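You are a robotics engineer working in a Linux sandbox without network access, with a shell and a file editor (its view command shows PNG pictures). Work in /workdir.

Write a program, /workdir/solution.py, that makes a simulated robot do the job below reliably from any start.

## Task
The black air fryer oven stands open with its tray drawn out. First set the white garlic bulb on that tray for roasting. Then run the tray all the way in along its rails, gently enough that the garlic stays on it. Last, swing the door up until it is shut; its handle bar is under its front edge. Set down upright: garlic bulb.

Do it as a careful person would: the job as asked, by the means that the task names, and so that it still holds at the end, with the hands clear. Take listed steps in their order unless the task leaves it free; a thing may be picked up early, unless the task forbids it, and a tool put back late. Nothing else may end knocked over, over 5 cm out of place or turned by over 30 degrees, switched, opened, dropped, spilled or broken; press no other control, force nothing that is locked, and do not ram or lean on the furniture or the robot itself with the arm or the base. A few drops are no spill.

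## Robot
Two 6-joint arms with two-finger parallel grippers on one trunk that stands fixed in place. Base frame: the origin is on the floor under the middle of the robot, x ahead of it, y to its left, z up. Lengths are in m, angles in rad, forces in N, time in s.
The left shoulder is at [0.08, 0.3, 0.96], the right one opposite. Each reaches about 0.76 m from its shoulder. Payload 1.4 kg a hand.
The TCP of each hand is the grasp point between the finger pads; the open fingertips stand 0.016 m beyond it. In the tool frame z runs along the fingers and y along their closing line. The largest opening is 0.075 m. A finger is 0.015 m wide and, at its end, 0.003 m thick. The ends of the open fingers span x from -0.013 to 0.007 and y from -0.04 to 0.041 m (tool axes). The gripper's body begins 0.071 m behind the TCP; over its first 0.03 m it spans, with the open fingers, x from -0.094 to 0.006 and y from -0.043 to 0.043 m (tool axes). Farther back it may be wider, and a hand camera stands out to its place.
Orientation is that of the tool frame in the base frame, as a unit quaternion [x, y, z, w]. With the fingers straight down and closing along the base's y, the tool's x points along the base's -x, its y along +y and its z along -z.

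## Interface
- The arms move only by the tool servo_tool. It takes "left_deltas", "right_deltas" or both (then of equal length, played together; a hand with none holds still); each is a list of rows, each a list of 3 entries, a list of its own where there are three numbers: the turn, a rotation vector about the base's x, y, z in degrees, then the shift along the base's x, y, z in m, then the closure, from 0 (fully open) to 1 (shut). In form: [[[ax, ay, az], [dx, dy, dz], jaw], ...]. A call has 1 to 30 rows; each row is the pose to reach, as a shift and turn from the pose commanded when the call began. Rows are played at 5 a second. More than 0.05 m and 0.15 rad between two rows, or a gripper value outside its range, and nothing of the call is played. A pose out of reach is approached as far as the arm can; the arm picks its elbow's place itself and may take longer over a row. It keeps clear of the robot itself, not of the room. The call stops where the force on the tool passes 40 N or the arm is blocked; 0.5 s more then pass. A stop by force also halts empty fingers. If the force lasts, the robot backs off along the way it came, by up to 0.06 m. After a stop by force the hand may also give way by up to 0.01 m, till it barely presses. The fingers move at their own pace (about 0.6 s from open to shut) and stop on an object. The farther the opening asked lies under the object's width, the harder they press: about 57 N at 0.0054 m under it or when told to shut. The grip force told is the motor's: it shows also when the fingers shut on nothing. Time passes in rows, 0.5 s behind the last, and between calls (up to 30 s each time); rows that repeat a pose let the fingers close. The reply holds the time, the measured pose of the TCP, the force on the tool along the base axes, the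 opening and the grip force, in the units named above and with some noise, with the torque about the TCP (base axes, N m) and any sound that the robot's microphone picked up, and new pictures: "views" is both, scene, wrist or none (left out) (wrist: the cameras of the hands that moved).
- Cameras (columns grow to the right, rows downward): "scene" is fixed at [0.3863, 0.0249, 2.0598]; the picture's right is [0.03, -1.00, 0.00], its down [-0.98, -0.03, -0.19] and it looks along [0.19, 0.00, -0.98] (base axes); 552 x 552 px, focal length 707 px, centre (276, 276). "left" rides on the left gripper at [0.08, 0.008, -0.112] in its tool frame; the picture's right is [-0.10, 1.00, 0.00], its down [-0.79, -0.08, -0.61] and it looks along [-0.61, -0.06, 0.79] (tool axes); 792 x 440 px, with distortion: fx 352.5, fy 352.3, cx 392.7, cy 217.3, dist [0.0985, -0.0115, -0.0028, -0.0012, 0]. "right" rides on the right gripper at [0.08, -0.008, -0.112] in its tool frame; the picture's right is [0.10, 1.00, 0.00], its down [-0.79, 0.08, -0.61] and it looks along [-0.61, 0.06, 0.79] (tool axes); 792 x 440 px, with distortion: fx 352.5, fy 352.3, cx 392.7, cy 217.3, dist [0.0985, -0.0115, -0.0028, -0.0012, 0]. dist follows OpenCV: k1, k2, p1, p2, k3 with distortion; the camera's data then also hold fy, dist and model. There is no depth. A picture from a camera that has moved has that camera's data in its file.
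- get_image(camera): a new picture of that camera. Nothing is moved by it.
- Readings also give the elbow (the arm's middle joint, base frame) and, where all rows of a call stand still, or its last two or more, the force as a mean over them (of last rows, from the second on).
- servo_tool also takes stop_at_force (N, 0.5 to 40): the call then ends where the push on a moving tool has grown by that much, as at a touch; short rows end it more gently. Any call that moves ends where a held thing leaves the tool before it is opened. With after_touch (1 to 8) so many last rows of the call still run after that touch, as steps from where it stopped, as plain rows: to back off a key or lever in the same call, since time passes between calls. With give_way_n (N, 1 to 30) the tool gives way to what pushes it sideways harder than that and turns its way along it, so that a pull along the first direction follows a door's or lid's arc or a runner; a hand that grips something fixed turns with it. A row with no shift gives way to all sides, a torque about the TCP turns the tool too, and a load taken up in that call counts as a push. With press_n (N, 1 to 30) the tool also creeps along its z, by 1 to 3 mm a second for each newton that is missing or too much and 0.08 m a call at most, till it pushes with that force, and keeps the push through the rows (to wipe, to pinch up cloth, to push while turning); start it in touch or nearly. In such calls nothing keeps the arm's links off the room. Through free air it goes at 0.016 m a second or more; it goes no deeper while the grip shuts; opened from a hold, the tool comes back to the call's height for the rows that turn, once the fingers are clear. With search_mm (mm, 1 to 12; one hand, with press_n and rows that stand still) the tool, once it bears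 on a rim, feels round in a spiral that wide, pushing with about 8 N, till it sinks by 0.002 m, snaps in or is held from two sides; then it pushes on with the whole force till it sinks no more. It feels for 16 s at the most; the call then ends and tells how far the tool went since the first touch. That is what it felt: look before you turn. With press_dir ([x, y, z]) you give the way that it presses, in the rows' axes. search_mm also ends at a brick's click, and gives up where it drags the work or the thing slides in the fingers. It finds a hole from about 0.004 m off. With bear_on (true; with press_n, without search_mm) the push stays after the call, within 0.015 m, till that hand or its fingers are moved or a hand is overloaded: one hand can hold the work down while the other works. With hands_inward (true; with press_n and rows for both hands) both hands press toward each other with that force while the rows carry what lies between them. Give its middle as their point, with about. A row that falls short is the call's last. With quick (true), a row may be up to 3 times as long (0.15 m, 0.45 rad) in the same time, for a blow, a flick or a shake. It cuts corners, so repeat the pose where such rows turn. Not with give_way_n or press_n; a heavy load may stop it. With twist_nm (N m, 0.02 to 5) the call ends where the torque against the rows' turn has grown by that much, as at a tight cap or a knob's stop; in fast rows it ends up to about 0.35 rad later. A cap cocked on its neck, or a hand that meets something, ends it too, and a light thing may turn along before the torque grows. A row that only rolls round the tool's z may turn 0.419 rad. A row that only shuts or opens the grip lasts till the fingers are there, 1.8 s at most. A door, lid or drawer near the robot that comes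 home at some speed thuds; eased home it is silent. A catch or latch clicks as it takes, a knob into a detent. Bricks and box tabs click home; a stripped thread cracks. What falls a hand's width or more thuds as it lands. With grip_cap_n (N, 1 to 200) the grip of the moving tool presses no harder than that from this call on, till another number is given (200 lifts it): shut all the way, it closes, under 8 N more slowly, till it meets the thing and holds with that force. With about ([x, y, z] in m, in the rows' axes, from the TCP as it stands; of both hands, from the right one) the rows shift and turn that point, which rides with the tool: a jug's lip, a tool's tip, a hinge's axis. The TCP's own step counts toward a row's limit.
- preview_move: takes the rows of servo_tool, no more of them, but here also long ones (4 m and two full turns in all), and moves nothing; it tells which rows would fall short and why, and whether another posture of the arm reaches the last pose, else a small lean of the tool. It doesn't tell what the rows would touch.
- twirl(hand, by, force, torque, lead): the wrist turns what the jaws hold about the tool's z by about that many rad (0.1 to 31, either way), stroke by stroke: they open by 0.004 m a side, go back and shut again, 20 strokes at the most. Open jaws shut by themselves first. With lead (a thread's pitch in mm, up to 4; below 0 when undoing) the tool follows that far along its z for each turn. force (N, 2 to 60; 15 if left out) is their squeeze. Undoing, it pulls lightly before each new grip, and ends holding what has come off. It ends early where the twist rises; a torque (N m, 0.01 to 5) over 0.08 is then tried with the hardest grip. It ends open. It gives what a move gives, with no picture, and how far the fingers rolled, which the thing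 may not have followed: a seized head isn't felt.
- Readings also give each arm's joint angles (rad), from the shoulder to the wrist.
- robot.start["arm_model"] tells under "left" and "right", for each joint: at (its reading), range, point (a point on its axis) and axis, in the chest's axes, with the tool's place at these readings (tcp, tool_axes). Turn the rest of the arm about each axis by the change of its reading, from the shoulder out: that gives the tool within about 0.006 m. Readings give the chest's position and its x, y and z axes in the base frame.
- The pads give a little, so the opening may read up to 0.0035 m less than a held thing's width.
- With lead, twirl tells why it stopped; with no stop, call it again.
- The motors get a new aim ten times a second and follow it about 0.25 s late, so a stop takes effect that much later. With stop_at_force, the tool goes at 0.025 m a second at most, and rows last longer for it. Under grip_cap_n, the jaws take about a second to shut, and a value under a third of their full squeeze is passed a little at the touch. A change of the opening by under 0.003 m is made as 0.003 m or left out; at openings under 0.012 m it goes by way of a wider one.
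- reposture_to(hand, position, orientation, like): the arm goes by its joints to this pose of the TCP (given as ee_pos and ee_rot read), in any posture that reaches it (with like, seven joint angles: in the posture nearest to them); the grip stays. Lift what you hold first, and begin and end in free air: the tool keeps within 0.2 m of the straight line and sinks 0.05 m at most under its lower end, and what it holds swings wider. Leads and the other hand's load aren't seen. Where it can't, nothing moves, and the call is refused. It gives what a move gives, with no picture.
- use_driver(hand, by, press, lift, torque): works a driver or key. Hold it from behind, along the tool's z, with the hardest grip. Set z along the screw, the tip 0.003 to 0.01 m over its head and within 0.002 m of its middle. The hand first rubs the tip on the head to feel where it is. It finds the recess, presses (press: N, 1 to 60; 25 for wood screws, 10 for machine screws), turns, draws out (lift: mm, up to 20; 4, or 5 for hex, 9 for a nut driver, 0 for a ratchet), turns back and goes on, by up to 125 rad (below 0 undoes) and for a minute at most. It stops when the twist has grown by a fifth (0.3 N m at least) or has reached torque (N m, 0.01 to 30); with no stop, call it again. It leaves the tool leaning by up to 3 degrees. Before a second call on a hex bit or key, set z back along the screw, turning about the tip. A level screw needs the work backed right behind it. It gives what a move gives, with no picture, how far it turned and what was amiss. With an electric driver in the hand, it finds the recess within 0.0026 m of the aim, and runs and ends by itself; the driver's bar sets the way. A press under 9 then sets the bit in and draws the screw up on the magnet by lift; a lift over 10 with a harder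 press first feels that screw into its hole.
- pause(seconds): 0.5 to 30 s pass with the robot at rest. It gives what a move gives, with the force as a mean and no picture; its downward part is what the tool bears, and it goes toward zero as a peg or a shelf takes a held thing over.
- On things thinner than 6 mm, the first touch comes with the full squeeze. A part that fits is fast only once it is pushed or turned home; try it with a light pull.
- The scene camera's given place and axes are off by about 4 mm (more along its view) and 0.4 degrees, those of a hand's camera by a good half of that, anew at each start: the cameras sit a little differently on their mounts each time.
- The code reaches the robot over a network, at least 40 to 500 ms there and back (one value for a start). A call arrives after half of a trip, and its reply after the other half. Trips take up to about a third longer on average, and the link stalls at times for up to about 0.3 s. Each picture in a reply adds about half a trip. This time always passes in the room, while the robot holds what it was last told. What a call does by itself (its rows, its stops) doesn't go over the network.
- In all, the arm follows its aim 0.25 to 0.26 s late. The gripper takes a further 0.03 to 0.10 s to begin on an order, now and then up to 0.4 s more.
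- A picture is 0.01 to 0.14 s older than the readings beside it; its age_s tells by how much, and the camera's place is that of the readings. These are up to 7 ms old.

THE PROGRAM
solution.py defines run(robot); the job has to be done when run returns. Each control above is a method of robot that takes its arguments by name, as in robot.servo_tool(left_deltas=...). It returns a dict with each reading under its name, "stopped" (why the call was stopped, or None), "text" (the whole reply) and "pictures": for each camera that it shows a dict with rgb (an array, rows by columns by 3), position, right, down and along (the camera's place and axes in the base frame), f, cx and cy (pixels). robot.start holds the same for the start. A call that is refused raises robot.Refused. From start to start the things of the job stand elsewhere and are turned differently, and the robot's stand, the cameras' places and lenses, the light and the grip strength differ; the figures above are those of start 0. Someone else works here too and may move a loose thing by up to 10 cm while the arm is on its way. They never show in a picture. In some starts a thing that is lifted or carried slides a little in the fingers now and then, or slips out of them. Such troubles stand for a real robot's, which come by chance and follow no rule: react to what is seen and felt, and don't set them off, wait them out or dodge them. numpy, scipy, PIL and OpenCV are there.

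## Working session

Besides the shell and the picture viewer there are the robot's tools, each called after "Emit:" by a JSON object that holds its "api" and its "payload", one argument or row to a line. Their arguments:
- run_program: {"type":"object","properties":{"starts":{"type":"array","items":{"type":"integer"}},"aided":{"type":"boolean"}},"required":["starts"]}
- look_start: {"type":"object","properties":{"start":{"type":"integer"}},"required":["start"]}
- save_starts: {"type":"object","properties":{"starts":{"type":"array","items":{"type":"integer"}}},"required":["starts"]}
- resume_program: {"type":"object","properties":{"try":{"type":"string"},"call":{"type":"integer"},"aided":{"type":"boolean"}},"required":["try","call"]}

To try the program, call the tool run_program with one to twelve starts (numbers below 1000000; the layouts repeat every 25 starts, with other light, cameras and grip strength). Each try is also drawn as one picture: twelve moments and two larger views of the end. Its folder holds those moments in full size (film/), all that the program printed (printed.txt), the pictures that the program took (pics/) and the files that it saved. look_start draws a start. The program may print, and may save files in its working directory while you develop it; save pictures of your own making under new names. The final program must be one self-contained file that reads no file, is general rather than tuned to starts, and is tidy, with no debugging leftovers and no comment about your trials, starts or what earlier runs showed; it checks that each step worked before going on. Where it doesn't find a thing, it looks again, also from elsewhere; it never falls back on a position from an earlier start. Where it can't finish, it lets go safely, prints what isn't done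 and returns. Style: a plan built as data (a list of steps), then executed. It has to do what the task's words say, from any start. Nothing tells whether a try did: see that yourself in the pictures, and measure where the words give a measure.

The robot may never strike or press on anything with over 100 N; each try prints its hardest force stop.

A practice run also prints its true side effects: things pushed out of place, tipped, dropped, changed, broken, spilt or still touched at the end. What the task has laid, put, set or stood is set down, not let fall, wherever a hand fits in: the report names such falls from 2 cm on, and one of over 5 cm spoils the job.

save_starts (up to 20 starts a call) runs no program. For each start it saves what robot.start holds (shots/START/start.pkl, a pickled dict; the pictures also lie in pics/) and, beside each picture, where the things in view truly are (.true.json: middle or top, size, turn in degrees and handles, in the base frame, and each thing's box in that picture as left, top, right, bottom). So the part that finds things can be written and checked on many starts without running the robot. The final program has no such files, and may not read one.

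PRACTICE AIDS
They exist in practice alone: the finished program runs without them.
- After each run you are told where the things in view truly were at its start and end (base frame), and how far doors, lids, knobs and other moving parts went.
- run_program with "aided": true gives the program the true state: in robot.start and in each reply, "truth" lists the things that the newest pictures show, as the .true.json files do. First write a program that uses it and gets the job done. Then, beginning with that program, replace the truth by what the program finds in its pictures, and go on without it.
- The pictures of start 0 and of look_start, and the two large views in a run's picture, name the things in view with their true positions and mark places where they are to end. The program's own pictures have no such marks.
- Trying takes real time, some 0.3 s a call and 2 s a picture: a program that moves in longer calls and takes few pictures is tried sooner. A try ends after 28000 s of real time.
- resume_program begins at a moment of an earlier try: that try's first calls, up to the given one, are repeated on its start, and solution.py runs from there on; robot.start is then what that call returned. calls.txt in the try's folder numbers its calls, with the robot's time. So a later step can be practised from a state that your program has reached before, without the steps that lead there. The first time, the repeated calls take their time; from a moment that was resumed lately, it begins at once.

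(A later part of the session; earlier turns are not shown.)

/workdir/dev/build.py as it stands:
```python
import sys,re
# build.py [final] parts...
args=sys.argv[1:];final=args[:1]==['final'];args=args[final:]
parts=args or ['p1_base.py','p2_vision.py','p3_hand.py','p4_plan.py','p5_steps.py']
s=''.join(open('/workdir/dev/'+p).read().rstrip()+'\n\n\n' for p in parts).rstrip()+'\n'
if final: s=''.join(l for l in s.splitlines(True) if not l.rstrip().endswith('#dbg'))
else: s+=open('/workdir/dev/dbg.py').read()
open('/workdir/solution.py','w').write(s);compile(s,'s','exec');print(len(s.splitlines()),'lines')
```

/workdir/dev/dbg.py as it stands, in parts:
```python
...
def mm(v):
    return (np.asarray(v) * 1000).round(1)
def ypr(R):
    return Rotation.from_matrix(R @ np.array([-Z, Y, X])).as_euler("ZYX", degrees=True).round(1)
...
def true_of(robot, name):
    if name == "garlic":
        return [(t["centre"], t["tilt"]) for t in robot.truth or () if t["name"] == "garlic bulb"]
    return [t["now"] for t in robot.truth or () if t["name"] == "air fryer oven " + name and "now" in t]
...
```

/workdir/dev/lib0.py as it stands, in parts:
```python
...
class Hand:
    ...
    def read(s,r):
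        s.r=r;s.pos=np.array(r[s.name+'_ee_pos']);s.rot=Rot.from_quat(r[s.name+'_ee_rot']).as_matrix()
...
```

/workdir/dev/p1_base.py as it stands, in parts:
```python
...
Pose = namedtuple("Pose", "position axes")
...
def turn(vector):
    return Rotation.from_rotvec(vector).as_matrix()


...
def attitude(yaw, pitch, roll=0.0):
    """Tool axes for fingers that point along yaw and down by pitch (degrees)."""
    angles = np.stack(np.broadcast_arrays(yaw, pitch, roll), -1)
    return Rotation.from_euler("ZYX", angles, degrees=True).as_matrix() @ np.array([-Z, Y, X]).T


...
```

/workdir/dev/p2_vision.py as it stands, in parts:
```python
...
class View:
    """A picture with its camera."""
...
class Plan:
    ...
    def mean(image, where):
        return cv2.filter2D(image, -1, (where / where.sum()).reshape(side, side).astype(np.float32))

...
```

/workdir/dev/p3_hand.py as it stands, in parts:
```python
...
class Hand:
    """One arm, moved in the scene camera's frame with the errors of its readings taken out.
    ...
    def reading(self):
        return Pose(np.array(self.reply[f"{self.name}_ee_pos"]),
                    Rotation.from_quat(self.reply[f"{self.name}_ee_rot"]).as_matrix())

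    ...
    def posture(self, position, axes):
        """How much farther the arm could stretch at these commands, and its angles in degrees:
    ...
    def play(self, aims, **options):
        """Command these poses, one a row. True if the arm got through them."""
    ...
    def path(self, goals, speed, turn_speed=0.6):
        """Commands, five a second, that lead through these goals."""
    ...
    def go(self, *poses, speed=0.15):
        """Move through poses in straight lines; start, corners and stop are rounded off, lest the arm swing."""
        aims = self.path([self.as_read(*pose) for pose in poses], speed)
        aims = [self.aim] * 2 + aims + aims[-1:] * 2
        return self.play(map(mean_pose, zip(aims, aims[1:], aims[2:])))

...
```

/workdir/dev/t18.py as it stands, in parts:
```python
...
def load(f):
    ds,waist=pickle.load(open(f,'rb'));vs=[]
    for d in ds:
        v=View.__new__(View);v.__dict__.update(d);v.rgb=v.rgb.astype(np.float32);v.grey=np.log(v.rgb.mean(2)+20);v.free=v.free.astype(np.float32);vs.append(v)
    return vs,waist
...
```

Emit:
{"api": "run_program", "payload": {
  "starts": [37,39,38,27],
  "aided": true
}}

```text
start 37: the program ran to its end; ended at 746 s after 300 calls; force stops 1, the hardest at 40 N; side effects: none; picture: runs/024_start37/film.png
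truly, at the start (base frame, m): garlic bulb middle [0.659, -0.124, 0.943], turned 3.0 degrees; air fryer oven tray top [0.745, 0.17, 0.993], turned -90.0 degrees; air fryer oven tray middle [0.745, 0.17, 0.993], slid to 0.17 (shut 0.0, open 0.17); air fryer oven door middle [0.642, 0.17, 0.948], turned to 81.8 degrees (shut 0.0, open 88.0); hulled strawberry middle [0.567, -0.28, 0.932], turned -180.0 degrees; fruit tartlet middle [0.53, 0.4, 0.933]; snack tray middle [0.585, 0.43, 0.925], turned -176.0 degrees; fruit tartlet middle [0.6, 0.43, 0.933]; fruit tartlet middle [0.63, 0.351, 0.932]; fruit tartlet middle [0.63, 0.51, 0.933]; can drawer middle [0.744, -0.11, 0.746], slid to 0.0 (shut 0.0, open 0.432)
truly, at the end (base frame, m): garlic bulb middle [0.591, -0.102, 0.943], turned 48.0 degrees; air fryer oven tray top [0.745, 0.17, 0.993], turned -90.0 degrees; air fryer oven tray middle [0.745, 0.17, 0.993], slid to 0.17 (shut 0.0, open 0.17); air fryer oven door middle [0.642, 0.17, 0.948], turned to 81.8 degrees (shut 0.0, open 88.0); hulled strawberry middle [0.567, -0.28, 0.932], turned -180.0 degrees; fruit tartlet middle [0.53, 0.4, 0.933]; snack tray middle [0.585, 0.43, 0.925], turned -176.0 degrees; fruit tartlet middle [0.63, 0.351, 0.932]; fruit tartlet middle [0.6, 0.43, 0.933]; fruit tartlet middle [0.63, 0.51, 0.933]
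truly, parts that move: air fryer oven tray slides from 0 (shut) to 170 (open) mm: 170 at the start, 170 to 170 on the way, 170 at the end; air fryer oven door turns from 0 (shut) to 88 (open) degrees: 81.8 at the start, 81.8 to 81.8 on the way, 81.8 at the end; can drawer slides from 0 (shut) to 432 (open) mm: 0 at the start, 0 to 0 on the way, 0 at the end; air fryer oven dial turns from 0 (shut) to 270 (open) degrees: 0 at the start, 0 to 0 on the way, 0 at the end; utensil top drawer slides from 0 (shut) to 432 (open) mm: 0 at the start, 0 to 0 on the way, 0 at the end
Trying to set the garlic upright on the tray: the garlic's way was barred.
Trying to set the garlic upright on the tray: the fingers have no good hold of the garlic.
Trying to set the garlic upright on the tray: the fingers have no good hold of the garlic.
Trying to set the garlic upright on the tray: the fingers have no good hold of the garlic.
Trying to set the garlic upright on the tray: the fingers have no good hold of the garlic.
Trying to set the garlic upright on the tray: the fingers have no good hold of the garlic.
Trying to set the garlic upright on the tray: the fingers have no good hold of the garlic.
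Trying to set the garlic upright on the tray: the fingers have no good hold of the garlic.
Trying to set the garlic upright on the tray: the fingers have no good hold of the garlic.
Trying to set the garlic upright on the tray: the fingers have no good hold of the garlic.
Not done: set the garlic upright on the tray; run the tray all the way in; swing the door shut

start 39: the program ran to its end; ended at 220 s after 111 calls; force stops 0; side effects: none; picture: runs/024_start39/film.png
truly, at the start (base frame, m): garlic bulb middle [0.59, -0.261, 0.943], turned 4.0 degrees; air fryer oven tray top [0.745, 0.17, 0.993], turned -90.0 degrees; air fryer oven tray middle [0.745, 0.17, 0.993], slid to 0.17 (shut 0.0, open 0.17); air fryer oven door middle [0.642, 0.17, 0.948], turned to 81.8 degrees (shut 0.0, open 88.0); hulled strawberry middle [0.512, -0.28, 0.932], turned -180.0 degrees; fruit tartlet middle [0.53, 0.4, 0.933]; snack tray middle [0.585, 0.43, 0.925], turned -176.0 degrees; fruit tartlet middle [0.55, 0.5, 0.933]; fruit tartlet middle [0.6, 0.43, 0.933]; fruit tartlet middle [0.63, 0.351, 0.932]; fruit tartlet middle [0.63, 0.51, 0.933]; can drawer middle [0.744, -0.11, 0.746], slid to 0.0 (shut 0.0, open 0.432)
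truly, at the end (base frame, m): air fryer oven tray middle [0.915, 0.17, 0.993], slid to 0.0 (shut 0.0, open 0.17); air fryer oven door middle [0.769, 0.17, 1.066], turned to 0.0 degrees (shut 0.0, open 88.0); hulled strawberry middle [0.512, -0.28, 0.932], turned -180.0 degrees; fruit tartlet middle [0.53, 0.4, 0.933]; snack tray middle [0.585, 0.43, 0.925], turned -176.0 degrees; fruit tartlet middle [0.63, 0.35, 0.933]; fruit tartlet middle [0.6, 0.43, 0.933]; fruit tartlet middle [0.55, 0.5, 0.933]; fruit tartlet middle [0.63, 0.51, 0.933]
truly, parts that move: air fryer oven tray slides from 0 (shut) to 170 (open) mm: 170 at the start, -0 to 170 on the way, 0 at the end; air fryer oven door turns from 0 (shut) to 88 (open) degrees: 81.8 at the start, -0 to 81.9 on the way, 0 at the end; can drawer slides from 0 (shut) to 432 (open) mm: 0 at the start, 0 to 0 on the way, 0 at the end; air fryer oven dial turns from 0 (shut) to 270 (open) degrees: 0 at the start, 0 to 0 on the way, 0 at the end; utensil top drawer slides from 0 (shut) to 432 (open) mm: 0 at the start, 0 to 0 on the way, 0 at the end
Done.

start 38: the program ran to its end; ended at 181 s after 90 calls; force stops 0; side effects: none; picture: runs/024_start38/film.png
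truly, at the start (base frame, m): garlic bulb middle [0.528, -0.202, 0.943], turned 167.0 degrees; air fryer oven tray top [0.695, 0.02, 0.993], turned -90.0 degrees; air fryer oven tray middle [0.695, 0.02, 0.993], slid to 0.17 (shut 0.0, open 0.17); air fryer oven door middle [0.592, 0.02, 0.948], turned to 81.8 degrees (shut 0.0, open 88.0); fruit tartlet middle [0.48, 0.25, 0.933]; fruit tartlet middle [0.5, 0.35, 0.933]; hulled strawberry middle [0.496, -0.43, 0.932], turned -180.0 degrees; snack tray middle [0.535, 0.28, 0.925], turned -176.0 degrees; fruit tartlet middle [0.55, 0.28, 0.933]; fruit tartlet middle [0.58, 0.36, 0.933]; fruit tartlet middle [0.58, 0.201, 0.932]; can drawer middle [0.694, -0.26, 0.746], slid to 0.0 (shut 0.0, open 0.432); utensil top drawer middle [0.694, 0.277, 0.743], slid to 0.0 (shut 0.0, open 0.432)
truly, at the end (base frame, m): air fryer oven door middle [0.719, 0.02, 1.066], turned to 0.0 degrees (shut 0.0, open 88.0); fruit tartlet middle [0.48, 0.25, 0.933]; fruit tartlet middle [0.5, 0.35, 0.933]; snack tray middle [0.535, 0.28, 0.925], turned -176.0 degrees; fruit tartlet middle [0.55, 0.28, 0.933]; hulled strawberry middle [0.496, -0.43, 0.932], turned -180.0 degrees; fruit tartlet middle [0.58, 0.36, 0.933]; fruit tartlet middle [0.58, 0.2, 0.933]
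truly, parts that move: air fryer oven tray slides from 0 (shut) to 170 (open) mm: 170 at the start, -0 to 170 on the way, 0 at the end; air fryer oven door turns from 0 (shut) to 88 (open) degrees: 81.8 at the start, -0 to 81.9 on the way, 0 at the end; can drawer slides from 0 (shut) to 432 (open) mm: 0 at the start, 0 to 0 on the way, 0 at the end; utensil top drawer slides from 0 (shut) to 432 (open) mm: 0 at the start, 0 to 0 on the way, 0 at the end; air fryer oven dial turns from 0 (shut) to 270 (open) degrees: 0 at the start, 0 to 0 on the way, 0 at the end
Done.

start 27: the program ran to its end; ended at 281 s after 125 calls; force stops 0; side effects: none; picture: runs/024_start27/film.png
truly, at the start (base frame, m): garlic bulb middle [0.594, -0.178, 0.943], turned 79.0 degrees; air fryer oven tray top [0.745, 0.12, 0.993], turned -90.0 degrees; air fryer oven tray middle [0.745, 0.12, 0.993], slid to 0.17 (shut 0.0, open 0.17); air fryer oven door middle [0.642, 0.12, 0.948], turned to 81.8 degrees (shut 0.0, open 88.0); fruit tartlet middle [0.53, 0.35, 0.933]; fruit tartlet middle [0.55, 0.45, 0.933]; snack tray middle [0.585, 0.38, 0.925], turned -176.0 degrees; fruit tartlet middle [0.6, 0.38, 0.933]; fruit tartlet middle [0.63, 0.301, 0.932]; hulled strawberry middle [0.74, -0.33, 0.932], turned -180.0 degrees; fruit tartlet middle [0.63, 0.46, 0.933]; can drawer middle [0.744, -0.16, 0.746], slid to 0.0 (shut 0.0, open 0.432)
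truly, at the end (base frame, m): air fryer oven door middle [0.769, 0.12, 1.066], turned to 0.0 degrees (shut 0.0, open 88.0); fruit tartlet middle [0.53, 0.35, 0.933]; snack tray middle [0.585, 0.38, 0.925], turned -176.0 degrees; fruit tartlet middle [0.55, 0.45, 0.933]; fruit tartlet middle [0.6, 0.38, 0.933]; fruit tartlet middle [0.63, 0.3, 0.933]; fruit tartlet middle [0.63, 0.46, 0.933]; hulled strawberry middle [0.74, -0.33, 0.932], turned -180.0 degrees
truly, parts that move: air fryer oven tray slides from 0 (shut) to 170 (open) mm: 170 at the start, -0 to 170 on the way, 0 at the end; air fryer oven door turns from 0 (shut) to 88 (open) degrees: 81.8 at the start, -0 to 81.9 on the way, 0 at the end; can drawer slides from 0 (shut) to 432 (open) mm: 0 at the start, 0 to 0 on the way, 0 at the end; air fryer oven dial turns from 0 (shut) to 270 (open) degrees: 0 at the start, 0 to 0 on the way, 0 at the end; utensil top drawer slides from 0 (shut) to 432 (open) mm: 0 at the start, 0 to 0 on the way, 0 at the end
Trying to set the garlic upright on the tray: the garlic is not where it was.
Done.
```

```bash
cd /workdir/runs; grep -v agree 024_start37/notes.txt | sed -n '1,175p' | cut -c1-250 | tail -125; grep -c SWINGS 024*/notes.txt; grep -h agree 024*/notes.txt | awk '{print $3}' | sort -n | uniq -c | awk '{printf "%s:%s ",$2,$1}'
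```

```text
[31] rough [-13.9 -23.2  40.5] 0.52
[31] level left doubt 3.095 miss [8.1 3.8 0.3]
[31] pick left miss [-14.1 -19.4  -8.1] 0.658 [-8.6 40.6  8. ] [([0.569, -0.101, 0.943], 0)]
[31] state [ 0.5  5.6 -5.8  7.1 -1.3  2.5  0.4  0.1  0.2] [ 8.8 11.1  2.2]
[31] carry! left 0.014 0.02 [-14.1  36.    0. ] [-2.  0.  5.] [-83.   0. 100.] [-11.5  36.   -0. ] 0.0
    c32 l t61.5 n4 d[ 22.1 -28.   -7.8] j0.00 -> [ 508.4 -102.   994.3] F[4.3, -5.2, 2.4] w0.0751 g0.1  
    c33 l t62.5 n1 d[0. 0. 0.] j0.00 -> [ 508.1 -102.8  994.2] F[0.5, -1.2, 0.8] w0.0751 g0.0  
    c34 l t63.7 n1 d[0. 0. 0.] j0.00 -> [ 508.1 -102.8  994.1] F[-0.3, -0.3, 0.8] w0.0751 g0.0  
[34] pick left miss [ 1.5  0.2 -0.5] 0.643 [-13.3  36.1   1. ] [([0.569, -0.101, 0.943], 0)]
[34] state [ 0.4  5.6 -5.8  7.1 -1.3  2.5  0.4  0.1  0.2] [ 8.3 11.   2.3]
    c35 l t65.7 n5 d[ 34.9 -10.9 -20.8] j0.00 -> [ 540.8 -116.6  972.7] F[-10.0, 9.6, -2.5] w0.0751 g0.1  
    c36 l t66.8 n1 d[ 9.4 -0.8  0.7] j0.00 -> [ 549.8 -116.4  973.4] F[0.4, -1.2, -0.3] w0.0751 g0.0  
[36] grasp [-3.3 -1.2  5.6]
    c37 l t69.5 n1 d[0. 0. 0.] j1.00 -> [ 549.5 -116.7  972.7] F[-4.0, 3.5, 0.0] w0.05 g16.4  
[37] gripped [-4.1 -0.   5.4] 0.05
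    c38 l t75.3 n30 d[116.6 257.6 129.6] j1.00 -> [ 627.4   67.5 1071.1] F[12.3, -5.3, 6.2] w0.05 g15.8 stopped in row 25 (left hand): the force on the tool passed its limit at 40 N (the reading 
    c39 l t76.5 n2 d[  0.    0.  -12.7] j1.00 -> [ 627.3   66.6 1053.6] F[13.2, -6.1, 4.5] w0.05 g16.3  
    c40 l t77.5 n1 d[ 0.  0. -4.] j1.00 -> [ 629.7   65.6 1070.5] F[8.7, -3.9, 4.6] w0.05 g16.5  
[40] down [ 4.7 -2.9 18.6] [ -2.3   1.9 -16.1] 0.05
    c41 l t78.6 n1 d[0.  0.  9.7] j1.00 -> [ 624.5   67.7 1081. ] F[-11.7, 5.8, -8.0] w0.05 g16.2  
    c42 l t79.6 n1 d[0. 0. 0.] j0.67 -> [ 624.5   67.6 1081.9] F[-10.6, 4.8, -5.9] w0.05 g16.0  
    c43 l t80.7 n1 d[0. 0. 0.] j0.33 -> [ 624.5   67.6 1081.9] F[-10.4, 5.1, -6.2] w0.05 g16.2  
    c44 l t81.9 n1 d[0. 0. 0.] j0.00 -> [ 625.    67.6 1082.9] F[-0.9, 0.4, -0.6] w0.0751 g0.0  
    c45 l t84.3 n8 d[-58.4  13.7  58.2] j0.00 -> [ 571.1   81.9 1132.6] F[11.1, -4.9, 5.5] w0.0751 g0.1  
[45] TROUBLE the garlic's way was barred
    c46 l t88.0 n14 d[-245.3  178.8  -90.3] j0.00 -> [ 327.3  257.6 1050.7] F[2.2, -0.2, 2.9] w0.0751 g0.1  
    c47 r t89.1 n1 d[0. 0. 0.] j0.00 -> [ 333.1 -280.4 1031.9] F[-0.5, 0.8, 0.6] w0.0751 g0.1  
[47] survey (array([774.8, 171.2, 914. ]), np.float64(0.0)) [ 687.8   82.2 1014. ] 0.712 [([0.693, 0.079, 1.011], 123)]
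    c48 l t93.2 n14 d[255.7 -80.   71.2] j0.00 -> [ 577.9  177.2 1121.7] F[-6.5, -0.7, -5.7] w0.0751 g0.0  
    c49 l t94.2 n1 d[0. 0. 0.] j0.00 -> [ 577.9  177.3 1121.9] F[-6.2, -0.5, -3.7] w0.0751 g0.0  
    c50 l t95.4 n1 d[0. 0. 0.] j0.00 -> [ 578.   177.4 1121.9] F[-6.5, -1.2, -3.3] w0.0751 g0.0  
[50] rough [11.6 19.3  5.1] 0.38
[50] level left doubt 2.0 miss [-0.2  1.4 -0.2]
    c51 l t99.5 n14 d[ -50.4 -150.4   -2. ] j0.00 -> [ 529.8   30.8 1122. ] F[-3.8, 3.4, -1.6] w0.0751 g0.1  
    c52 l t100.6 n1 d[0. 0. 0.] j0.00 -> [ 529.8   30.7 1122.1] F[-0.9, -0.1, 0.2] w0.0751 g0.1  
    c53 l t101.8 n1 d[0. 0. 0.] j0.00 -> [ 529.7   30.7 1122. ] F[-1.0, 0.8, 0.2] w0.0751 g0.1  
[53] rough [-15.9   1.5   7.3] 0.373
[53] level left doubt 2.0 miss [ 0.2 -0.2 -0.1]
[53] lies [(124, -10, 0.633), (124, 0, 0.632), (124, -20, 0.616)]
[53] inspect left [-51, 12] 124.0 -10.0 0.542 [([0.693, 0.079, 1.011], 123)]
[53] carry left 0.011 -0.024 [-11.2  32.   -0. ] [-2.  0.  5.] [-229.  -290.    26.3] [-64.8  40.    0. ] 131.998
    c54 l t114.1 n14 d[54.5 52.3  6.7] j0.00 -> [ 583.    78.4 1117.1] F[2.2, -1.3, 0.1] w0.0751 g0.1  
    c55 l t115.1 n1 d[0. 0. 0.] j0.00 -> [ 583.    78.4 1117.2] F[1.9, -1.7, 1.0] w0.0751 g0.0  
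    c56 l t116.4 n1 d[0. 0. 0.] j0.00 -> [ 583.    78.5 1117.2] F[1.4, -0.7, 0.1] w0.0751 g0.0  
[56] rough [ 8.9 11.8  2.8] 0.589
[56] level left doubt 2.0 miss [ 0.   0.4 -0.4]
[56] pick left miss [ 8.5 11.3  2.3] 0.59 [-11.6  30.7  -0.4] [([0.693, 0.079, 1.011], 123)]
[56] state [-0.5  5.3 -5.5  7.9 -2.2  1.5  0.2  0.4 -0.6] [13.1  5.   0.5]
[56] carry! left 0.011 -0.021 [-11.2  32.   -0. ] [-2.  0.  5.] [-229.  -290.    26.3] [-64.8  40.    0. ] 131.998
    c57 l t119.8 n6 d[ 41.2   4.7 -33.6] j0.00 -> [ 619.6   84.2 1093.9] F[-6.3, 2.2, -3.3] w0.0751 g0.0  
    c58 l t120.8 n1 d[0. 0. 0.] j0.00 -> [ 619.6   84.2 1094. ] F[-5.6, 2.7, -3.0] w0.0751 g0.1  
    c59 l t122.0 n1 d[0. 0. 0.] j0.00 -> [ 619.6   84.3 1094. ] F[-6.5, 2.1, -2.6] w0.0751 g0.0  
[59] pick left miss [12.7  1.  -4.8] 0.425 [-11.4  31.1  -0.5] [([0.693, 0.079, 1.011], 123)]
[59] state [-0.5  5.1 -5.4  8.  -2.2  1.5  0.2  0.4 -0.6] [8.5 2.7 2.5]
[59] grasp [ 5.8  4.3 71.1]
    c60 l t127.7 n1 d[0. 0. 0.] j1.00 -> [ 620.7   84.3 1095.3] F[-4.8, 1.8, -2.1] w0.0 g0.1  
[60] gripped [ 7.7  0.  70.6] 0.0
    c61 l t128.9 n1 d[0. 0. 0.] j0.67 -> [ 620.8   84.4 1095.4] F[-5.3, 1.5, -3.6] w0.025 g0.1  
    c62 l t130.1 n1 d[0. 0. 0.] j0.33 -> [ 620.8   84.4 1095.4] F[-5.2, 2.7, -2.3] w0.05 g0.0  
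    c63 l t131.3 n1 d[0. 0. 0.] j0.00 -> [ 620.9   84.4 1095.4] F[-4.3, 1.6, -2.1] w0.0751 g0.1  
    c64 l t133.8 n8 d[-61.7  10.1  56.7] j0.00 -> [ 566.8   95.3 1144.2] F[8.1, -3.4, 4.3] w0.0751 g0.1  
[64] TROUBLE the fingers have no good hold of the garlic
    c65 l t137.6 n14 d[-235.3  173.5  -95.9] j0.00 -> [ 327.8  269.1 1052.9] F[0.3, 0.4, 0.3] w0.0751 g0.1  
    c66 r t138.6 n1 d[0. 0. 0.] j0.00 -> [ 333.1 -280.5 1032. ] F[0.9, 0.0, 0.3] w0.0751 g0.1  
[66] survey (array([774.8, 171.2, 914. ]), np.float64(0.0)) [ 687.8   82.2 1014. ] 0.712 [([0.693, 0.079, 1.011], 123)]
    c67 l t142.8 n14 d[256.4 -75.7  69.1] j0.00 -> [ 581.9  192.6 1124.6] F[-10.5, -2.2, -6.8] w0.0751 g0.0  
    c68 l t143.8 n1 d[0. 0. 0.] j0.00 -> [ 581.9  192.6 1125.1] F[-5.6, -0.9, -2.6] w0.0751 g0.1  
    c69 l t145.0 n1 d[0. 0. 0.] j0.00 -> [ 581.9  192.7 1125.1] F[-5.1, -1.1, -3.4] w0.0751 g0.1  
[69] rough [3.9 3.5 0.6] 0.396
[69] level left doubt 2.0 miss [-0.2 -0.2  0.3]
    c70 l t149.1 n14 d[ -47.7 -153.3   -2.8] j0.00 -> [ 534.6   41.8 1122.2] F[-4.0, 5.2, -3.4] w0.0751 g0.1  
    c71 l t150.2 n1 d[0. 0. 0.] j0.00 -> [ 534.5   41.8 1122.3] F[-0.9, 2.6, -1.7] w0.0751 g0.1  
    c72 l t151.4 n1 d[0. 0. 0.] j0.00 -> [ 534.5   41.7 1122.2] F[-1.6, 3.9, -0.1] w0.0751 g0.1  
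[72] rough [-23.9  -9.9   7.2] 0.363
[72] level left doubt 2.0 miss [ 0.2 -0.3  0.3]
[72] lies [(124, 0, 0.627), (124, -10, 0.62), (124, -20, 0.614)]
[72] inspect left [-51, 12] 124.0 0.0 0.534 [([0.693, 0.079, 1.011], 123)]
[72] carry left 0.013 -0.024 [-27.2  32.    0. ] [-2.  0.  5.] [-229.  -370.    24.4] [-21.8  26.    0. ] 118.622
    c73 l t163.1 n14 d[61.5 76.1  8. ] j0.00 -> [ 598.4  114.4 1121.9] F[2.4, -1.3, 1.5] w0.0751 g0.0  
    c74 l t164.2 n1 d[0. 0. 0.] j0.00 -> [ 598.4  114.5 1121.9] F[3.8, -1.7, 1.3] w0.0751 g0.1  
    c75 l t165.4 n1 d[0. 0. 0.] j0.00 -> [ 598.4  114.5 1121.9] F[2.4, -1.7, 2.6] w0.0751 g0.1  
[75] rough [1.5 3.  1.2] 0.657
[75] level left doubt 2.0 miss [ 0.1  0.3 -0.4]
[75] pick left miss [1.1 2.7 0.8] 0.658 [-28.   30.6  -1.1] [([0.693, 0.079, 1.011], 123)]
[75] state [-0.4  5.  -5.4  8.1 -2.1  1.4  0.4  0.2 -0.5] [7.  0.1 2. ]
[75] carry! left 0.013 -0.021 [-27.2  32.    0. ] [-2.  0.  5.] [-229.  -370.    24.4] [-21.8  26.    0. ] 118.622
    c76 l t168.6 n6 d[ 35.8 -13.8 -39.1] j0.00 -> [ 631.3  103.9 1091.3] F[0.0, 2.2, -0.4] w0.0751 g0.1  
    c77 l t169.7 n1 d[0. 0. 0.] j0.00 -> [ 631.3  103.9 1091.2] F[-4.9, 1.4, -2.2] w0.0751 g0.1  
    c78 l t170.9 n1 d[0. 0. 0.] j0.00 -> [ 631.3  103.8 1091.2] F[-3.3, 1.9, -1.6] w0.0751 g0.1  
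[78] pick left miss [-2.8 -2.8 -3. ] 0.574 [-27.4  30.9   0.3] [([0.693, 0.079, 1.011], 123)]
[78] state [-0.3  5.  -5.4  8.1 -2.   1.4  0.4  0.2 -0.6] [9.5 2.4 4.5]
[78] grasp [ 8.2 -3.7 64.9]
    c79 l t176.6 n1 d[0. 0. 0.] j1.00 -> [ 631.7  103.4 1091.4] F[-3.5, 1.9, -0.2] w0.0 g0.0  
[79] gripped [ 8.5 -0.  64.6] 0.0
    c80 l t177.9 n1 d[0. 0. 0.] j0.67 -> [ 631.7  103.4 1091.3] F[-4.3, 2.1, -0.4] w0.025 g0.0  
    c81 l t179.1 n1 d[0. 0. 0.] j0.33 -> [ 631.6  103.1 1091.5] F[-3.6, 0.6, -0.4] w0.05 g0.1  
    c82 l t180.4 n1 d[0. 0. 0.] j0.00 -> [ 631.7  103.4 1091.5] F[-3.4, 1.1, -1.3] w0.0751 g0.2  
    c83 l t182.8 n8 d[-55.   26.4  57.1] j0.00 -> [ 583.2  126.5 1140.4] F[4.7, -2.2, 2.3] w0.0751 g0.1  
[83] TROUBLE the fingers have no good hold of the garlic
    c84 l t186.5 n14 d[-251.2  140.5  -94. ] j0.00 -> [ 328.2  268.4 1052.3] F[2.1, -0.7, 2.2] w0.0751 g0.0  
    c85 r t187.5 n1 d[0. 0. 0.] j0.00 -> [ 333.1 -280.5 1032.1] F[0.2, -0.1, -0.9] w0.0751 g0.1  
[85] survey (array([774.8, 171.2, 914. ]), np.float64(0.0)) [ 687.8   82.2 1014. ] 0.712 [([0.693, 0.079, 1.011], 123)]
    c86 l t191.6 n14 d[256.4 -76.3  68.2] j0.00 -> [ 582.6  192.2 1120.7] F[-8.1, -0.9, -4.8] w0.0751 g0.1  
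    c87 l t192.6 n1 d[0. 0. 0.] j0.00 -> [ 582.5  192.3 1120.8] F[-6.1, 0.0, -3.1] w0.0751 g0.1  
    c88 l t193.8 n1 d[0. 0. 0.] j0.00 -> [ 582.6  192.3 1120.8] F[-5.8, -1.6, -3.2] w0.0751 g0.0  
[88] rough [5.  2.8 3.5] 0.386
[88] level left doubt 2.0 miss [-0.2 -0.2  0.3]
    c89 l t197.8 n14 d[ -48.4 -153.7   -2.6] j0.00 -> [ 532.8   42.4 1120.6] F[-3.5, 4.6, -2.7] w0.0751 g0.2  
    c90 l t198.9 n1 d[0. 0. 0.] j0.00 -> [ 532.7   42.4 1120.7] F[-2.3, 2.7, -2.1] w0.0751 g0.0  
    c91 l t200.1 n1 d[0. 0. 0.] j0.00 -> [ 532.7   42.3 1120.6] F[-3.2, 2.4, -1.3] w0.0751 g0.1  
[91] rough [-21.6  -8.4   9.8] 0.367
[91] level left doubt 2.0 miss [ 0.2 -0.2  0.2]
[91] lies [(124, 0, 0.63), (124, -10, 0.625), (124, -20, 0.616)]
[91] inspect left [-51, 12] 124.0 0.0 0.528 [([0.693, 0.079, 1.011], 123)]
[91] carry left 0.013 -0.024 [-27.2  32.    0. ] [-2.  0.  5.] [-229.  -370.    24.4] [-21.8  26.    0. ] 118.622
    c92 l t211.9 n14 d[61.9 76.2  8. ] j0.00 -> [ 598.7  113.  1118.5] F[4.1, -2.5, 2.4] w0.0751 g0.0  
    c93 l t212.9 n1 d[0. 0. 0.] j0.00 -> [ 598.7  113.  1118.5] F[3.6, -2.4, 1.9] w0.0751 g0.1  
    c94 l t214.2 n1 d[0. 0. 0.] j0.00 -> [ 598.7  113.  1118.5] F[4.8, -2.7, 1.8] w0.0751 g0.1  
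[94] rough [1.8 3.5 3.8] 0.658
[94] level left doubt 2.0 miss [ 0.1  0.2 -0.4]
[94] pick left miss [1.7 3.1 3.5] 0.659 [-28.2  30.3  -1. ] [([0.693, 0.079, 1.011], 123)]
[94] state [-0.3  4.9 -5.3  8.2 -1.9  1.4  0.5  0.1 -0.5] [ 7.9 -0.7  1.4]
[94] carry! left 0.013 -0.021 [-27.2  32.    0. ] [-2.  0.  5.] [-229. -370.   24.] [-29.8  30.    0. ] 122.216
    c95 l t217.6 n6 d[ 34.8 -12.4 -35.5] j0.00 -> [ 631.4  105.7 1090.1] F[-10.2, 2.6, -4.2] w0.0751 g0.0  
    c96 l t218.8 n2 d[ 8.4 -7.1 -9.4] j0.00 -> [ 638.    99.6 1078.7] F[-6.5, 2.8, -2.6] w0.0751 g0.0  
024_start27/notes.txt:0
024_start37/notes.txt:0
024_start38/notes.txt:0
024_start39/notes.txt:0
0.0032742983:1 0.0042173234:1 0.0042210002:1 0.004281991:1 0.0043192:1 0.0043744813:1 0.004427346:1 0.0045791925:1 0.0046958565:1 0.004814989:1 0.004893246:1 0.005398385:1 0.005476387:1 0.005558983:1 0.005645723:1 0.0056476216:1 0.0056922273:1 0.0056942874:1 0.00572836:1 0.005751059:1 0.00580684:1 0.0059210462:1 0.00598099:1 0.006077085:1 0.0061124167:1 0.0062415334:1 0.0064039924:1 0.0065080663:1 0.006588667:1 0.0067172484:1 0.0067184763:1 0.0067388937:1 0.0068460777:1 0.006946204:1 0.0069504036:1 0.006958923:1 0.007065825:1 0.0072039603:1 0.007393847:1 0.0074193752:1 0.0074654794:1 0.0075050555:1 0.007577361:1 0.0077545126:1 0.007784696:1 0.007814375:1 0.007877003:1 0.007879482:1 0.007944279:1 0.008101919:1 0.008229398:1 0.008231561:1 0.008244105:1 0.008294017:1 0.008341664:1 0.0083876625:1 0.0084447265:1 0.008469303:1 0.00848525:1 0.008490898:1 0.008541985:1 0.008553109:1 0.00856926:1 0.008570063:1 0.008628342:1 0.008629148:1 0.008748403:1 0.008868047:1 0.008889939:1 0.008995184:1 0.009044016:1 0.009203828:1 0.00924289:1 0.009364922:1 0.009366084:1 0.009661232:1 0.009792112:1 0.009902681:1 0.00998194:1 0.010551333:1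 0.011562617:1 0.0124137085:1 0.01290227:1 0.018271945:1 
```

```bash
cd /workdir/dev; cat > t19.py <<'E'
from tv import *
exec(open('p3_hand.py').read())
class Rb: pass
import sys
L=pickle.load(open(f'../runs/{sys.argv[1]}/log.pkl','rb'));i=int(sys.argv[2])
rb=Rb();rb.start=L[0][2];h=Hand(rb,'left');h.reply=L[i-1][2];p,R=h.reading
for rv,d,j in L[i][1]['left_deltas']:
    sp,an=h.posture(p+d,turn(np.radians(rv))@R);print(((p+d)*1000).round(),round(sp*1000),an.round(1))
print(L[i][2]['text'])
for k in range(i-1,i+5): print(k,L[k][2]['left_joint angles'],L[k][2]['left_ee_pos'],[(t['centre'],t['tilt']) for t in L[k][2]['truth'] if t['name']=='garlic bulb'])
E
python3 t19.py 024_start37 38 | cut -c1-400
```

```text
[ 549. -117.  978.] 35 [-44.5  -0.6  33.4  21.7 -21.7]
[ 549. -117.  988.] 32 [-44.6  -2.6  35.3  21.7 -21.8]
[ 548. -117. 1002.] 27 [-44.6  -5.9  38.5  21.8 -21.8]
[ 549. -118. 1016.] 21 [-44.7  -9.6  42.1  21.8 -21.8]
[ 549. -118. 1030.] 14 [-44.7 -13.7  46.2  21.8 -21.8]
[ 551. -116. 1042.] 9 [-44.4 -18.1  50.5  21.6 -21.7]
[ 553. -111. 1054.] 5 [-43.9 -21.9  54.3  21.2 -21.4]
[ 553. -101. 1065.] 5 [-43.1 -23.5  55.8  20.6 -20.9]
[ 554.  -90. 1076.] 5 [-42.1 -25.   57.2  20.  -20.4]
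[ 555.  -77. 1087.] 5 [-41.  -26.5  58.6  19.2 -19.7]
[ 558.  -64. 1096.] 5 [-39.8 -27.8  59.7  18.3 -19. ]
[ 561.  -52. 1104.] 4 [-38.5 -28.9  60.6  17.4 -18.3]
[ 566.  -41. 1108.] 4 [-37.2 -29.4  61.   16.4 -17.5]
[ 572.  -30. 1110.] 4 [-35.9 -29.7  61.1  15.5 -16.7]
[ 578.  -20. 1111.] 4 [-34.5 -29.8  61.   14.5 -16. ]
[ 585.  -10. 1111.] 4 [-33.2 -29.8  60.8  13.5 -15.2]
[ 592.   -0. 1111.] 4 [-31.8 -29.7  60.6  12.5 -14.4]
[ 598.   10. 1111.] 4 [-30.5 -29.7  60.3  11.6 -13.6]
[ 605.   20. 1111.] 4 [-29.1 -29.6  60.1  10.6 -12.8]
[ 611.   31. 1111.] 5 [-27.8 -29.6  59.9   9.6 -12. ]
[ 617.   42. 1111.] 5 [-26.4 -29.5  59.7   8.6 -11.2]
[ 622.   53. 1111.] 5 [-25.1 -29.5  59.5   7.6 -10.5]
[ 628.   63. 1110.] 5 [-23.7 -29.3  59.2   6.7  -9.7]
[ 634.   74. 1109.] 5 [-22.4 -29.1  58.8   5.7  -8.9]
[ 640.   85. 1108.] 5 [-21.  -28.8  58.3   4.7  -8.1]
[ 646.   96. 1107.] 5 [-19.7 -28.6  58.    3.7  -7.3]
[ 651.  107. 1106.] 5 [-18.3 -28.5  57.7   2.8  -6.5]
[ 655.  119. 1106.] 5 [-17.  -28.4  57.4   1.8  -5.8]
[ 660.  130. 1105.] 5 [-15.7 -28.1  57.    0.9  -5. ]
[ 666.  141. 1102.] 5 [-14.4 -27.7  56.4  -0.1  -4.3]
time: 75.3
left_ee_pos: [0.6274, 0.0675, 1.0711]
left_ee_rot: [0.082, 0.884, -0.082, 0.453]
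left_wrist_force: [12.3, -5.3, 6.2]
left_moment: [0.03, 0.1, -0.03]
left_gripper_width: 0.05
left_grip_force: 15.8
left_joint angles: [0.407, 0.824, 0.0, 0.553, 0.812, 1.681, 0.164]
left_elbow: [0.2559, 0.2148, 1.139]
right_ee_pos: [0.3331, -0.2804, 1.0319]
right_ee_rot: [0.008, 0.923, 0.007, 0.384]
right_wrist_force: [-0.5, 0.3, 0.0]
right_moment: [0.02, -0.02, 0.01]
right_gripper_width: 0.0751
right_grip_force: 0.0
right_joint angles: [0.093, -0.532, 0.0, 2.164, 0.721, 1.628, 0.086]
right_elbow: [-0.053, -0.311, 1.1881]
left joints allow a turn about the tool's z of: [2.269, -1.92]
chest position: [-0.0, 0.0, 0.9598]
chest axes: [[1.0, 0.0, 0.0], [0.0, 1.0, 0.0], [0.0, 0.0, 1.0]]
stops so far: 1, the hardest at 40 N
stopped in row 25 (left hand): the force on the tool passed its limit at 40 N (the readings are from after the stop); the commanded pose is now the measured one
37 [0.777, 0.826, 0.0, 1.002, 0.314, 1.948, 0.377] [0.5495, -0.1167, 0.9727] [([0.568, -0.105, 0.943], 1)]
38 [0.407, 0.824, 0.0, 0.553, 0.812, 1.681, 0.164] [0.6274, 0.0675, 1.0711] [([0.631, 0.076, 1.049], 4)]
39 [0.408, 0.778, 0.0, 0.705, 0.712, 1.681, 0.166] [0.6273, 0.0666, 1.0536] [([0.64, 0.072, 1.044], 3)]
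40 [0.408, 0.744, 0.0, 0.737, 0.661, 1.681, 0.166] [0.6297, 0.0656, 1.0705] [([0.64, 0.072, 1.038], 4)]
41 [0.408, 0.742, 0.0, 0.689, 0.716, 1.681, 0.166] [0.6245, 0.0677, 1.081] [([0.634, 0.075, 1.047], 4)]
42 [0.408, 0.742, 0.0, 0.686, 0.717, 1.681, 0.166] [0.6245, 0.0676, 1.0819] [([0.634, 0.075, 1.05], 4)]
```

```bash
cd /workdir/dev; cat > e8.py <<'E'
def run(robot):
    h = Hand(robot, "left")
    def pose(spare, z, way=15, pitch=30):
        axes = attitude(way - 10, pitch)
        out = attitude(way, 0)[:, 2]
        rs = np.arange(0.4, 0.8, 0.0005)
        ps = h.column * [1, 1, 0] + rs[:, None] * out + z * Z
        sp = h.posture(ps, np.broadcast_to(axes, (len(ps), 3, 3)))[0]
        return Pose(ps[np.argmin(np.abs(sp - spare))], axes)
    def watch(tag):
        out = []; prev = None
        for _ in range(6):
            p = robot.get_image(camera="left")["pictures"]["left"]; v = View(p)
            if prev is not None:
                c = ndimage.gaussian_filter(v.grey - prev.grey, 2); d = np.abs(c - np.median(c)).mean()
                out.append((round(float(d), 3), round(1000 * (v.eye[2] - prev.eye[2]), 1)))
                if d < 0.02: break
            prev = v
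        print(tag, h.reply["left_joint angles"], h.reply["stopped"], [(a, float(b)) for a, b in out])
    for z in (1.12,):
      for spare in (0.06, 0.035, 0.02, 0.012, 0.005):
        p = pose(spare, z)
        h.go(p, speed=0.1); watch(f"arrive {spare} {z}")
        q = pose(spare, z + 0.04)
        h.play([q]); watch(f"  up")
        h.play([p]); watch(f"  down")
E
python3 build.py p1_base.py p2_vision.py p3_hand.py e8.py
```

```text
850 lines
```

Emit:
{"api": "resume_program", "payload": {
  "try": "024_start37",
  "call": 3
}}

```text
start 37: the program ran to its end; ended at 47 s after 49 calls; force stops 0; side effects: none; picture: runs/025_start37/film.png
truly, at the start (base frame, m): garlic bulb middle [0.659, -0.124, 0.943], turned 3.0 degrees; air fryer oven tray top [0.745, 0.17, 0.993], turned -90.0 degrees; air fryer oven tray middle [0.745, 0.17, 0.993], slid to 0.17 (shut 0.0, open 0.17); air fryer oven door middle [0.642, 0.17, 0.948], turned to 81.8 degrees (shut 0.0, open 88.0); hulled strawberry middle [0.567, -0.28, 0.932], turned -180.0 degrees; fruit tartlet middle [0.53, 0.4, 0.933]; snack tray middle [0.585, 0.43, 0.925], turned -176.0 degrees; fruit tartlet middle [0.6, 0.43, 0.933]; fruit tartlet middle [0.63, 0.351, 0.932]; fruit tartlet middle [0.63, 0.51, 0.933]; can drawer middle [0.744, -0.11, 0.746], slid to 0.0 (shut 0.0, open 0.432)
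truly, at the end (base frame, m): garlic bulb middle [0.659, -0.124, 0.943], turned 3.0 degrees; air fryer oven tray top [0.745, 0.17, 0.993], turned -90.0 degrees; air fryer oven tray middle [0.745, 0.17, 0.993], slid to 0.17 (shut 0.0, open 0.17); air fryer oven door middle [0.642, 0.17, 0.948], turned to 81.8 degrees (shut 0.0, open 88.0); fruit tartlet middle [0.6, 0.43, 0.933]; fruit tartlet middle [0.63, 0.51, 0.933]; snack tray middle [0.585, 0.43, 0.925], turned -176.0 degrees; fruit tartlet middle [0.63, 0.351, 0.932]; fruit tartlet middle [0.53, 0.4, 0.933]; hulled strawberry middle [0.567, -0.28, 0.932], turned -180.0 degrees; air fryer oven dial middle [0.769, 0.26, 1.245], turned to 0.0 degrees (shut 0.0, open 270.0); utensil top drawer middle [0.744, 0.427, 0.743], slid to 0.0 (shut 0.0, open 0.432); air fryer oven middle [0.925, 0.17, 1.109], turned -90.0 degrees
truly, parts that move: air fryer oven tray slides from 0 (shut) to 170 (open) mm: 170 at the start, 170 to 170 on the way, 170 at the end; air fryer oven door turns from 0 (shut) to 88 (open) degrees: 81.8 at the start, 81.8 to 81.8 on the way, 81.8 at the end; can drawer slides from 0 (shut) to 432 (open) mm: 0 at the start, 0 to 0 on the way, 0 at the end; air fryer oven dial turns from 0 (shut) to 270 (open) degrees: 0 at the start, 0 to 0 on the way, 0 at the end; utensil top drawer slides from 0 (shut) to 432 (open) mm: 0 at the start, 0 to 0 on the way, 0 at the end
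arrive 0.06 1.12 [-0.302, 0.304, 0.0, 1.232, 0.553, 1.388, -0.106] None [(0.008, 0.1)]
  up [-0.311, 0.195, 0.0, 1.216, 0.684, 1.377, -0.11] None [(0.009, 0.0)]
  down [-0.305, 0.319, 0.0, 1.223, 0.567, 1.382, -0.106] None [(0.008, 0.1)]
arrive 0.035 1.12 [-0.302, 0.464, 0.0, 1.011, 0.609, 1.386, -0.105] None [(0.008, 0.0)]
  up [-0.307, 0.377, 0.0, 0.984, 0.74, 1.382, -0.106] None [(0.007, 0.0)]
  down [-0.304, 0.476, 0.0, 0.99, 0.635, 1.384, -0.105] None [(0.008, 0.0)]
arrive 0.02 1.12 [-0.302, 0.585, 0.0, 0.815, 0.684, 1.386, -0.105] None [(0.008, 0.0)]
  up [-0.307, 0.499, 0.0, 0.808, 0.798, 1.382, -0.106] None [(0.009, 0.0)]
  down [-0.3, 0.597, 0.0, 0.798, 0.705, 1.386, -0.105] None [(0.059, 1.6), (0.008, 0.0)]
arrive 0.012 1.12 [-0.3, 0.653, 0.0, 0.703, 0.728, 1.388, -0.105] None [(0.009, 0.0)]
  up [-0.302, 0.567, 0.0, 0.686, 0.845, 1.384, -0.105] None [(0.008, 0.0)]
  down [-0.305, 0.644, 0.0, 0.723, 0.735, 1.384, -0.105] None [(0.008, 0.2)]
arrive 0.005 1.12 [-0.3, 0.728, 0.0, 0.586, 0.78, 1.388, -0.103] None [(0.018, 0.3)]
  up [-0.304, 0.637, 0.0, 0.578, 0.888, 1.384, -0.105] None [(0.007, -0.1)]
  down [-0.3, 0.74, 0.0, 0.55, 0.78, 1.388, -0.103] None [(0.153, 2.2), (0.007, 0.0)]
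```

```bash
cd /workdir/dev; python3 - <<'E'
import pickle,numpy as np
L=pickle.load(open('../runs/024_start37/log.pkl','rb'))
rows=[[np.round(a,4).tolist(),np.round(b,5).tolist(),c] for a,b,c in L[38][1]['left_deltas']]
open('e8.py','w').write('ROWS='+repr(rows)+'''
def run(robot):
    h = Hand(robot, "left"); h.closure = 1.0
    p0, R0 = h.reading
    aims = [Pose(p0 + d, turn(np.radians(rv)) @ R0) for rv, d, _ in ROWS]
    def watch(tag):
        out = []; prev = None
        for _ in range(8):
            p = robot.get_image(camera="left")["pictures"]["left"]; v = View(p)
            if prev is not None:
                c = ndimage.gaussian_filter(v.grey - prev.grey, 2); d = np.abs(c - np.median(c)).mean()
                out.append((round(float(d), 3), round(1000 * (v.eye[2] - prev.eye[2]), 1)))
                if d < 0.02: break
            prev = v
        print(tag, h.reply["left_joint angles"], mm(h.lag), h.reply["left_wrist_force"], h.reply["stopped"], [(a, float(b)) for a, b in out])
    for k in (6, 9, 13, 17, 21):
        h.play(aims[:k]); watch(k)
        h.play(h.path(aims[:k][::-1], 0.04)); watch('   back')
''')
E
python3 build.py p1_base.py p2_vision.py p3_hand.py e8.py
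```

```text
842 lines
```

Emit:
{"api": "resume_program", "payload": {
  "try": "024_start37",
  "call": 37
}}

```text
start 37: the program ran to its end; ended at 135 s after 41 calls; force stops 0; side effects: garlic is still touched; picture: runs/026_start37/film.png
truly, at the start (base frame, m): garlic bulb middle [0.659, -0.124, 0.943], turned 3.0 degrees; air fryer oven tray top [0.745, 0.17, 0.993], turned -90.0 degrees; air fryer oven tray middle [0.745, 0.17, 0.993], slid to 0.17 (shut 0.0, open 0.17); air fryer oven door middle [0.642, 0.17, 0.948], turned to 81.8 degrees (shut 0.0, open 88.0); hulled strawberry middle [0.567, -0.28, 0.932], turned -180.0 degrees; fruit tartlet middle [0.53, 0.4, 0.933]; snack tray middle [0.585, 0.43, 0.925], turned -176.0 degrees; fruit tartlet middle [0.6, 0.43, 0.933]; fruit tartlet middle [0.63, 0.351, 0.932]; fruit tartlet middle [0.63, 0.51, 0.933]; can drawer middle [0.744, -0.11, 0.746], slid to 0.0 (shut 0.0, open 0.432)
truly, at the end (base frame, m): garlic bulb middle [0.576, -0.107, 0.943], turned 26.0 degrees; air fryer oven tray top [0.745, 0.17, 0.993], turned -90.0 degrees; air fryer oven tray middle [0.745, 0.17, 0.993], slid to 0.17 (shut 0.0, open 0.17); air fryer oven door middle [0.642, 0.17, 0.948], turned to 81.8 degrees (shut 0.0, open 88.0); hulled strawberry middle [0.567, -0.28, 0.932], turned -180.0 degrees; can drawer middle [0.744, -0.11, 0.746], slid to 0.0 (shut 0.0, open 0.432)
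truly, parts that move: air fryer oven tray slides from 0 (shut) to 170 (open) mm: 170 at the start, 170 to 170 on the way, 170 at the end; air fryer oven door turns from 0 (shut) to 88 (open) degrees: 81.8 at the start, 81.8 to 81.8 on the way, 81.8 at the end; can drawer slides from 0 (shut) to 432 (open) mm: 0 at the start, 0 to 0 on the way, 0 at the end; air fryer oven dial turns from 0 (shut) to 270 (open) degrees: 0 at the start, 0 to 0 on the way, 0 at the end
6 [0.775, 0.88, 0.0, 0.628, 0.625, 1.946, 0.375] [ 1.1 -0.2 -2.1] [-9.9, 11.3, -5.9] None [(0.176, 0.4), (0.078, 2.3), (0.01, -0.1)]
   back [0.778, 0.841, 0.0, 0.977, 0.316, 1.95, 0.377] [-3.1  3.3  4.2] [6.3, -6.7, 3.1] None [(0.007, -0.1)]
9 [0.737, 0.881, 0.0, 0.466, 0.77, 1.922, 0.356] [-0.9  1.1 -6.5] [-9.2, 7.6, -2.9] None [(0.098, -8.6), (0.081, -12.0), (0.044, -26.6), (0.106, 5.4), (0.029, -0.1), (0.007, 0.0)]
   back [0.778, 0.864, 0.0, 0.944, 0.328, 1.955, 0.382] [-5.9  5.6  4.8] [6.6, -6.8, 4.5] None [(0.007, 0.0)]
13 [0.651, 0.784, 0.0, 0.602, 0.82, 1.862, 0.302] [ 5.9 -4.1 31.6] [-1.6, 0.3, -2.4] None [(0.008, 0.0)]
   back [0.778, 0.859, 0.0, 0.953, 0.339, 1.948, 0.38] [-2.9  4.4  7.8] [8.8, -7.8, 4.9] None [(0.008, 0.0)]
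17 [0.56, 0.792, 0.0, 0.555, 0.829, 1.803, 0.253] [ 4.4 -1.7 23.2] [-8.5, 4.1, -5.1] None [(0.008, 0.0)]
   back [0.778, 0.859, 0.0, 0.942, 0.353, 1.955, 0.38] [-3.5  2.6  5.2] [6.3, -6.4, 4.2] None [(0.007, 0.0)]
21 [0.468, 0.775, 0.0, 0.6, 0.794, 1.735, 0.188] [ 6.3 -1.8 27. ] [-10.8, 6.0, -5.7] None [(0.008, 0.0)]
   back [0.775, 0.876, 0.0, 0.93, 0.358, 1.948, 0.38] [-4.9  3.2 12.5] [8.7, -8.4, 4.2] None [(0.007, 0.0)]
```

```bash
cd /workdir/dev; python3 - <<'E'
s=open('e8.py').read()
s=s[:s.index('    def watch')]+'''    print([(j, r) for j, r in enumerate(robot.start.get("arm_model", {}).get("left", {}).get("range", []))])
    def watch(tag, n):
        for i in range(n):
            if i: h.play([h.aim])
            g = true_of(robot, "garlic")[0]
            print(tag, h.reply["time"], h.reply["left_joint angles"], 'lag', mm(h.lag), 'pitch', ypr(h.reading.axes)[1], ypr(h.aim.axes)[1], h.reply["left_wrist_force"], 'true-read', mm(np.array(g[0]) - h.reading.position), g[1], h.reply["stopped"] or '', 'OUT' if 'reach' in h.reply['text'] else '')
    watch(0, 1)
    for k in (9, 13):
        h.play(aims[:k]); watch(k, 6)
        h.play(h.path(aims[:k][::-1], 0.04)); watch('   back', 1)
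    for k in range(14):
        h.play([aims[k]]); watch(('step', k), 1)
    watch('end', 4)
'''
open('e8.py','w').write(s)
E
python3 build.py p1_base.py p2_vision.py p3_hand.py e8.py
```

```text
842 lines
```

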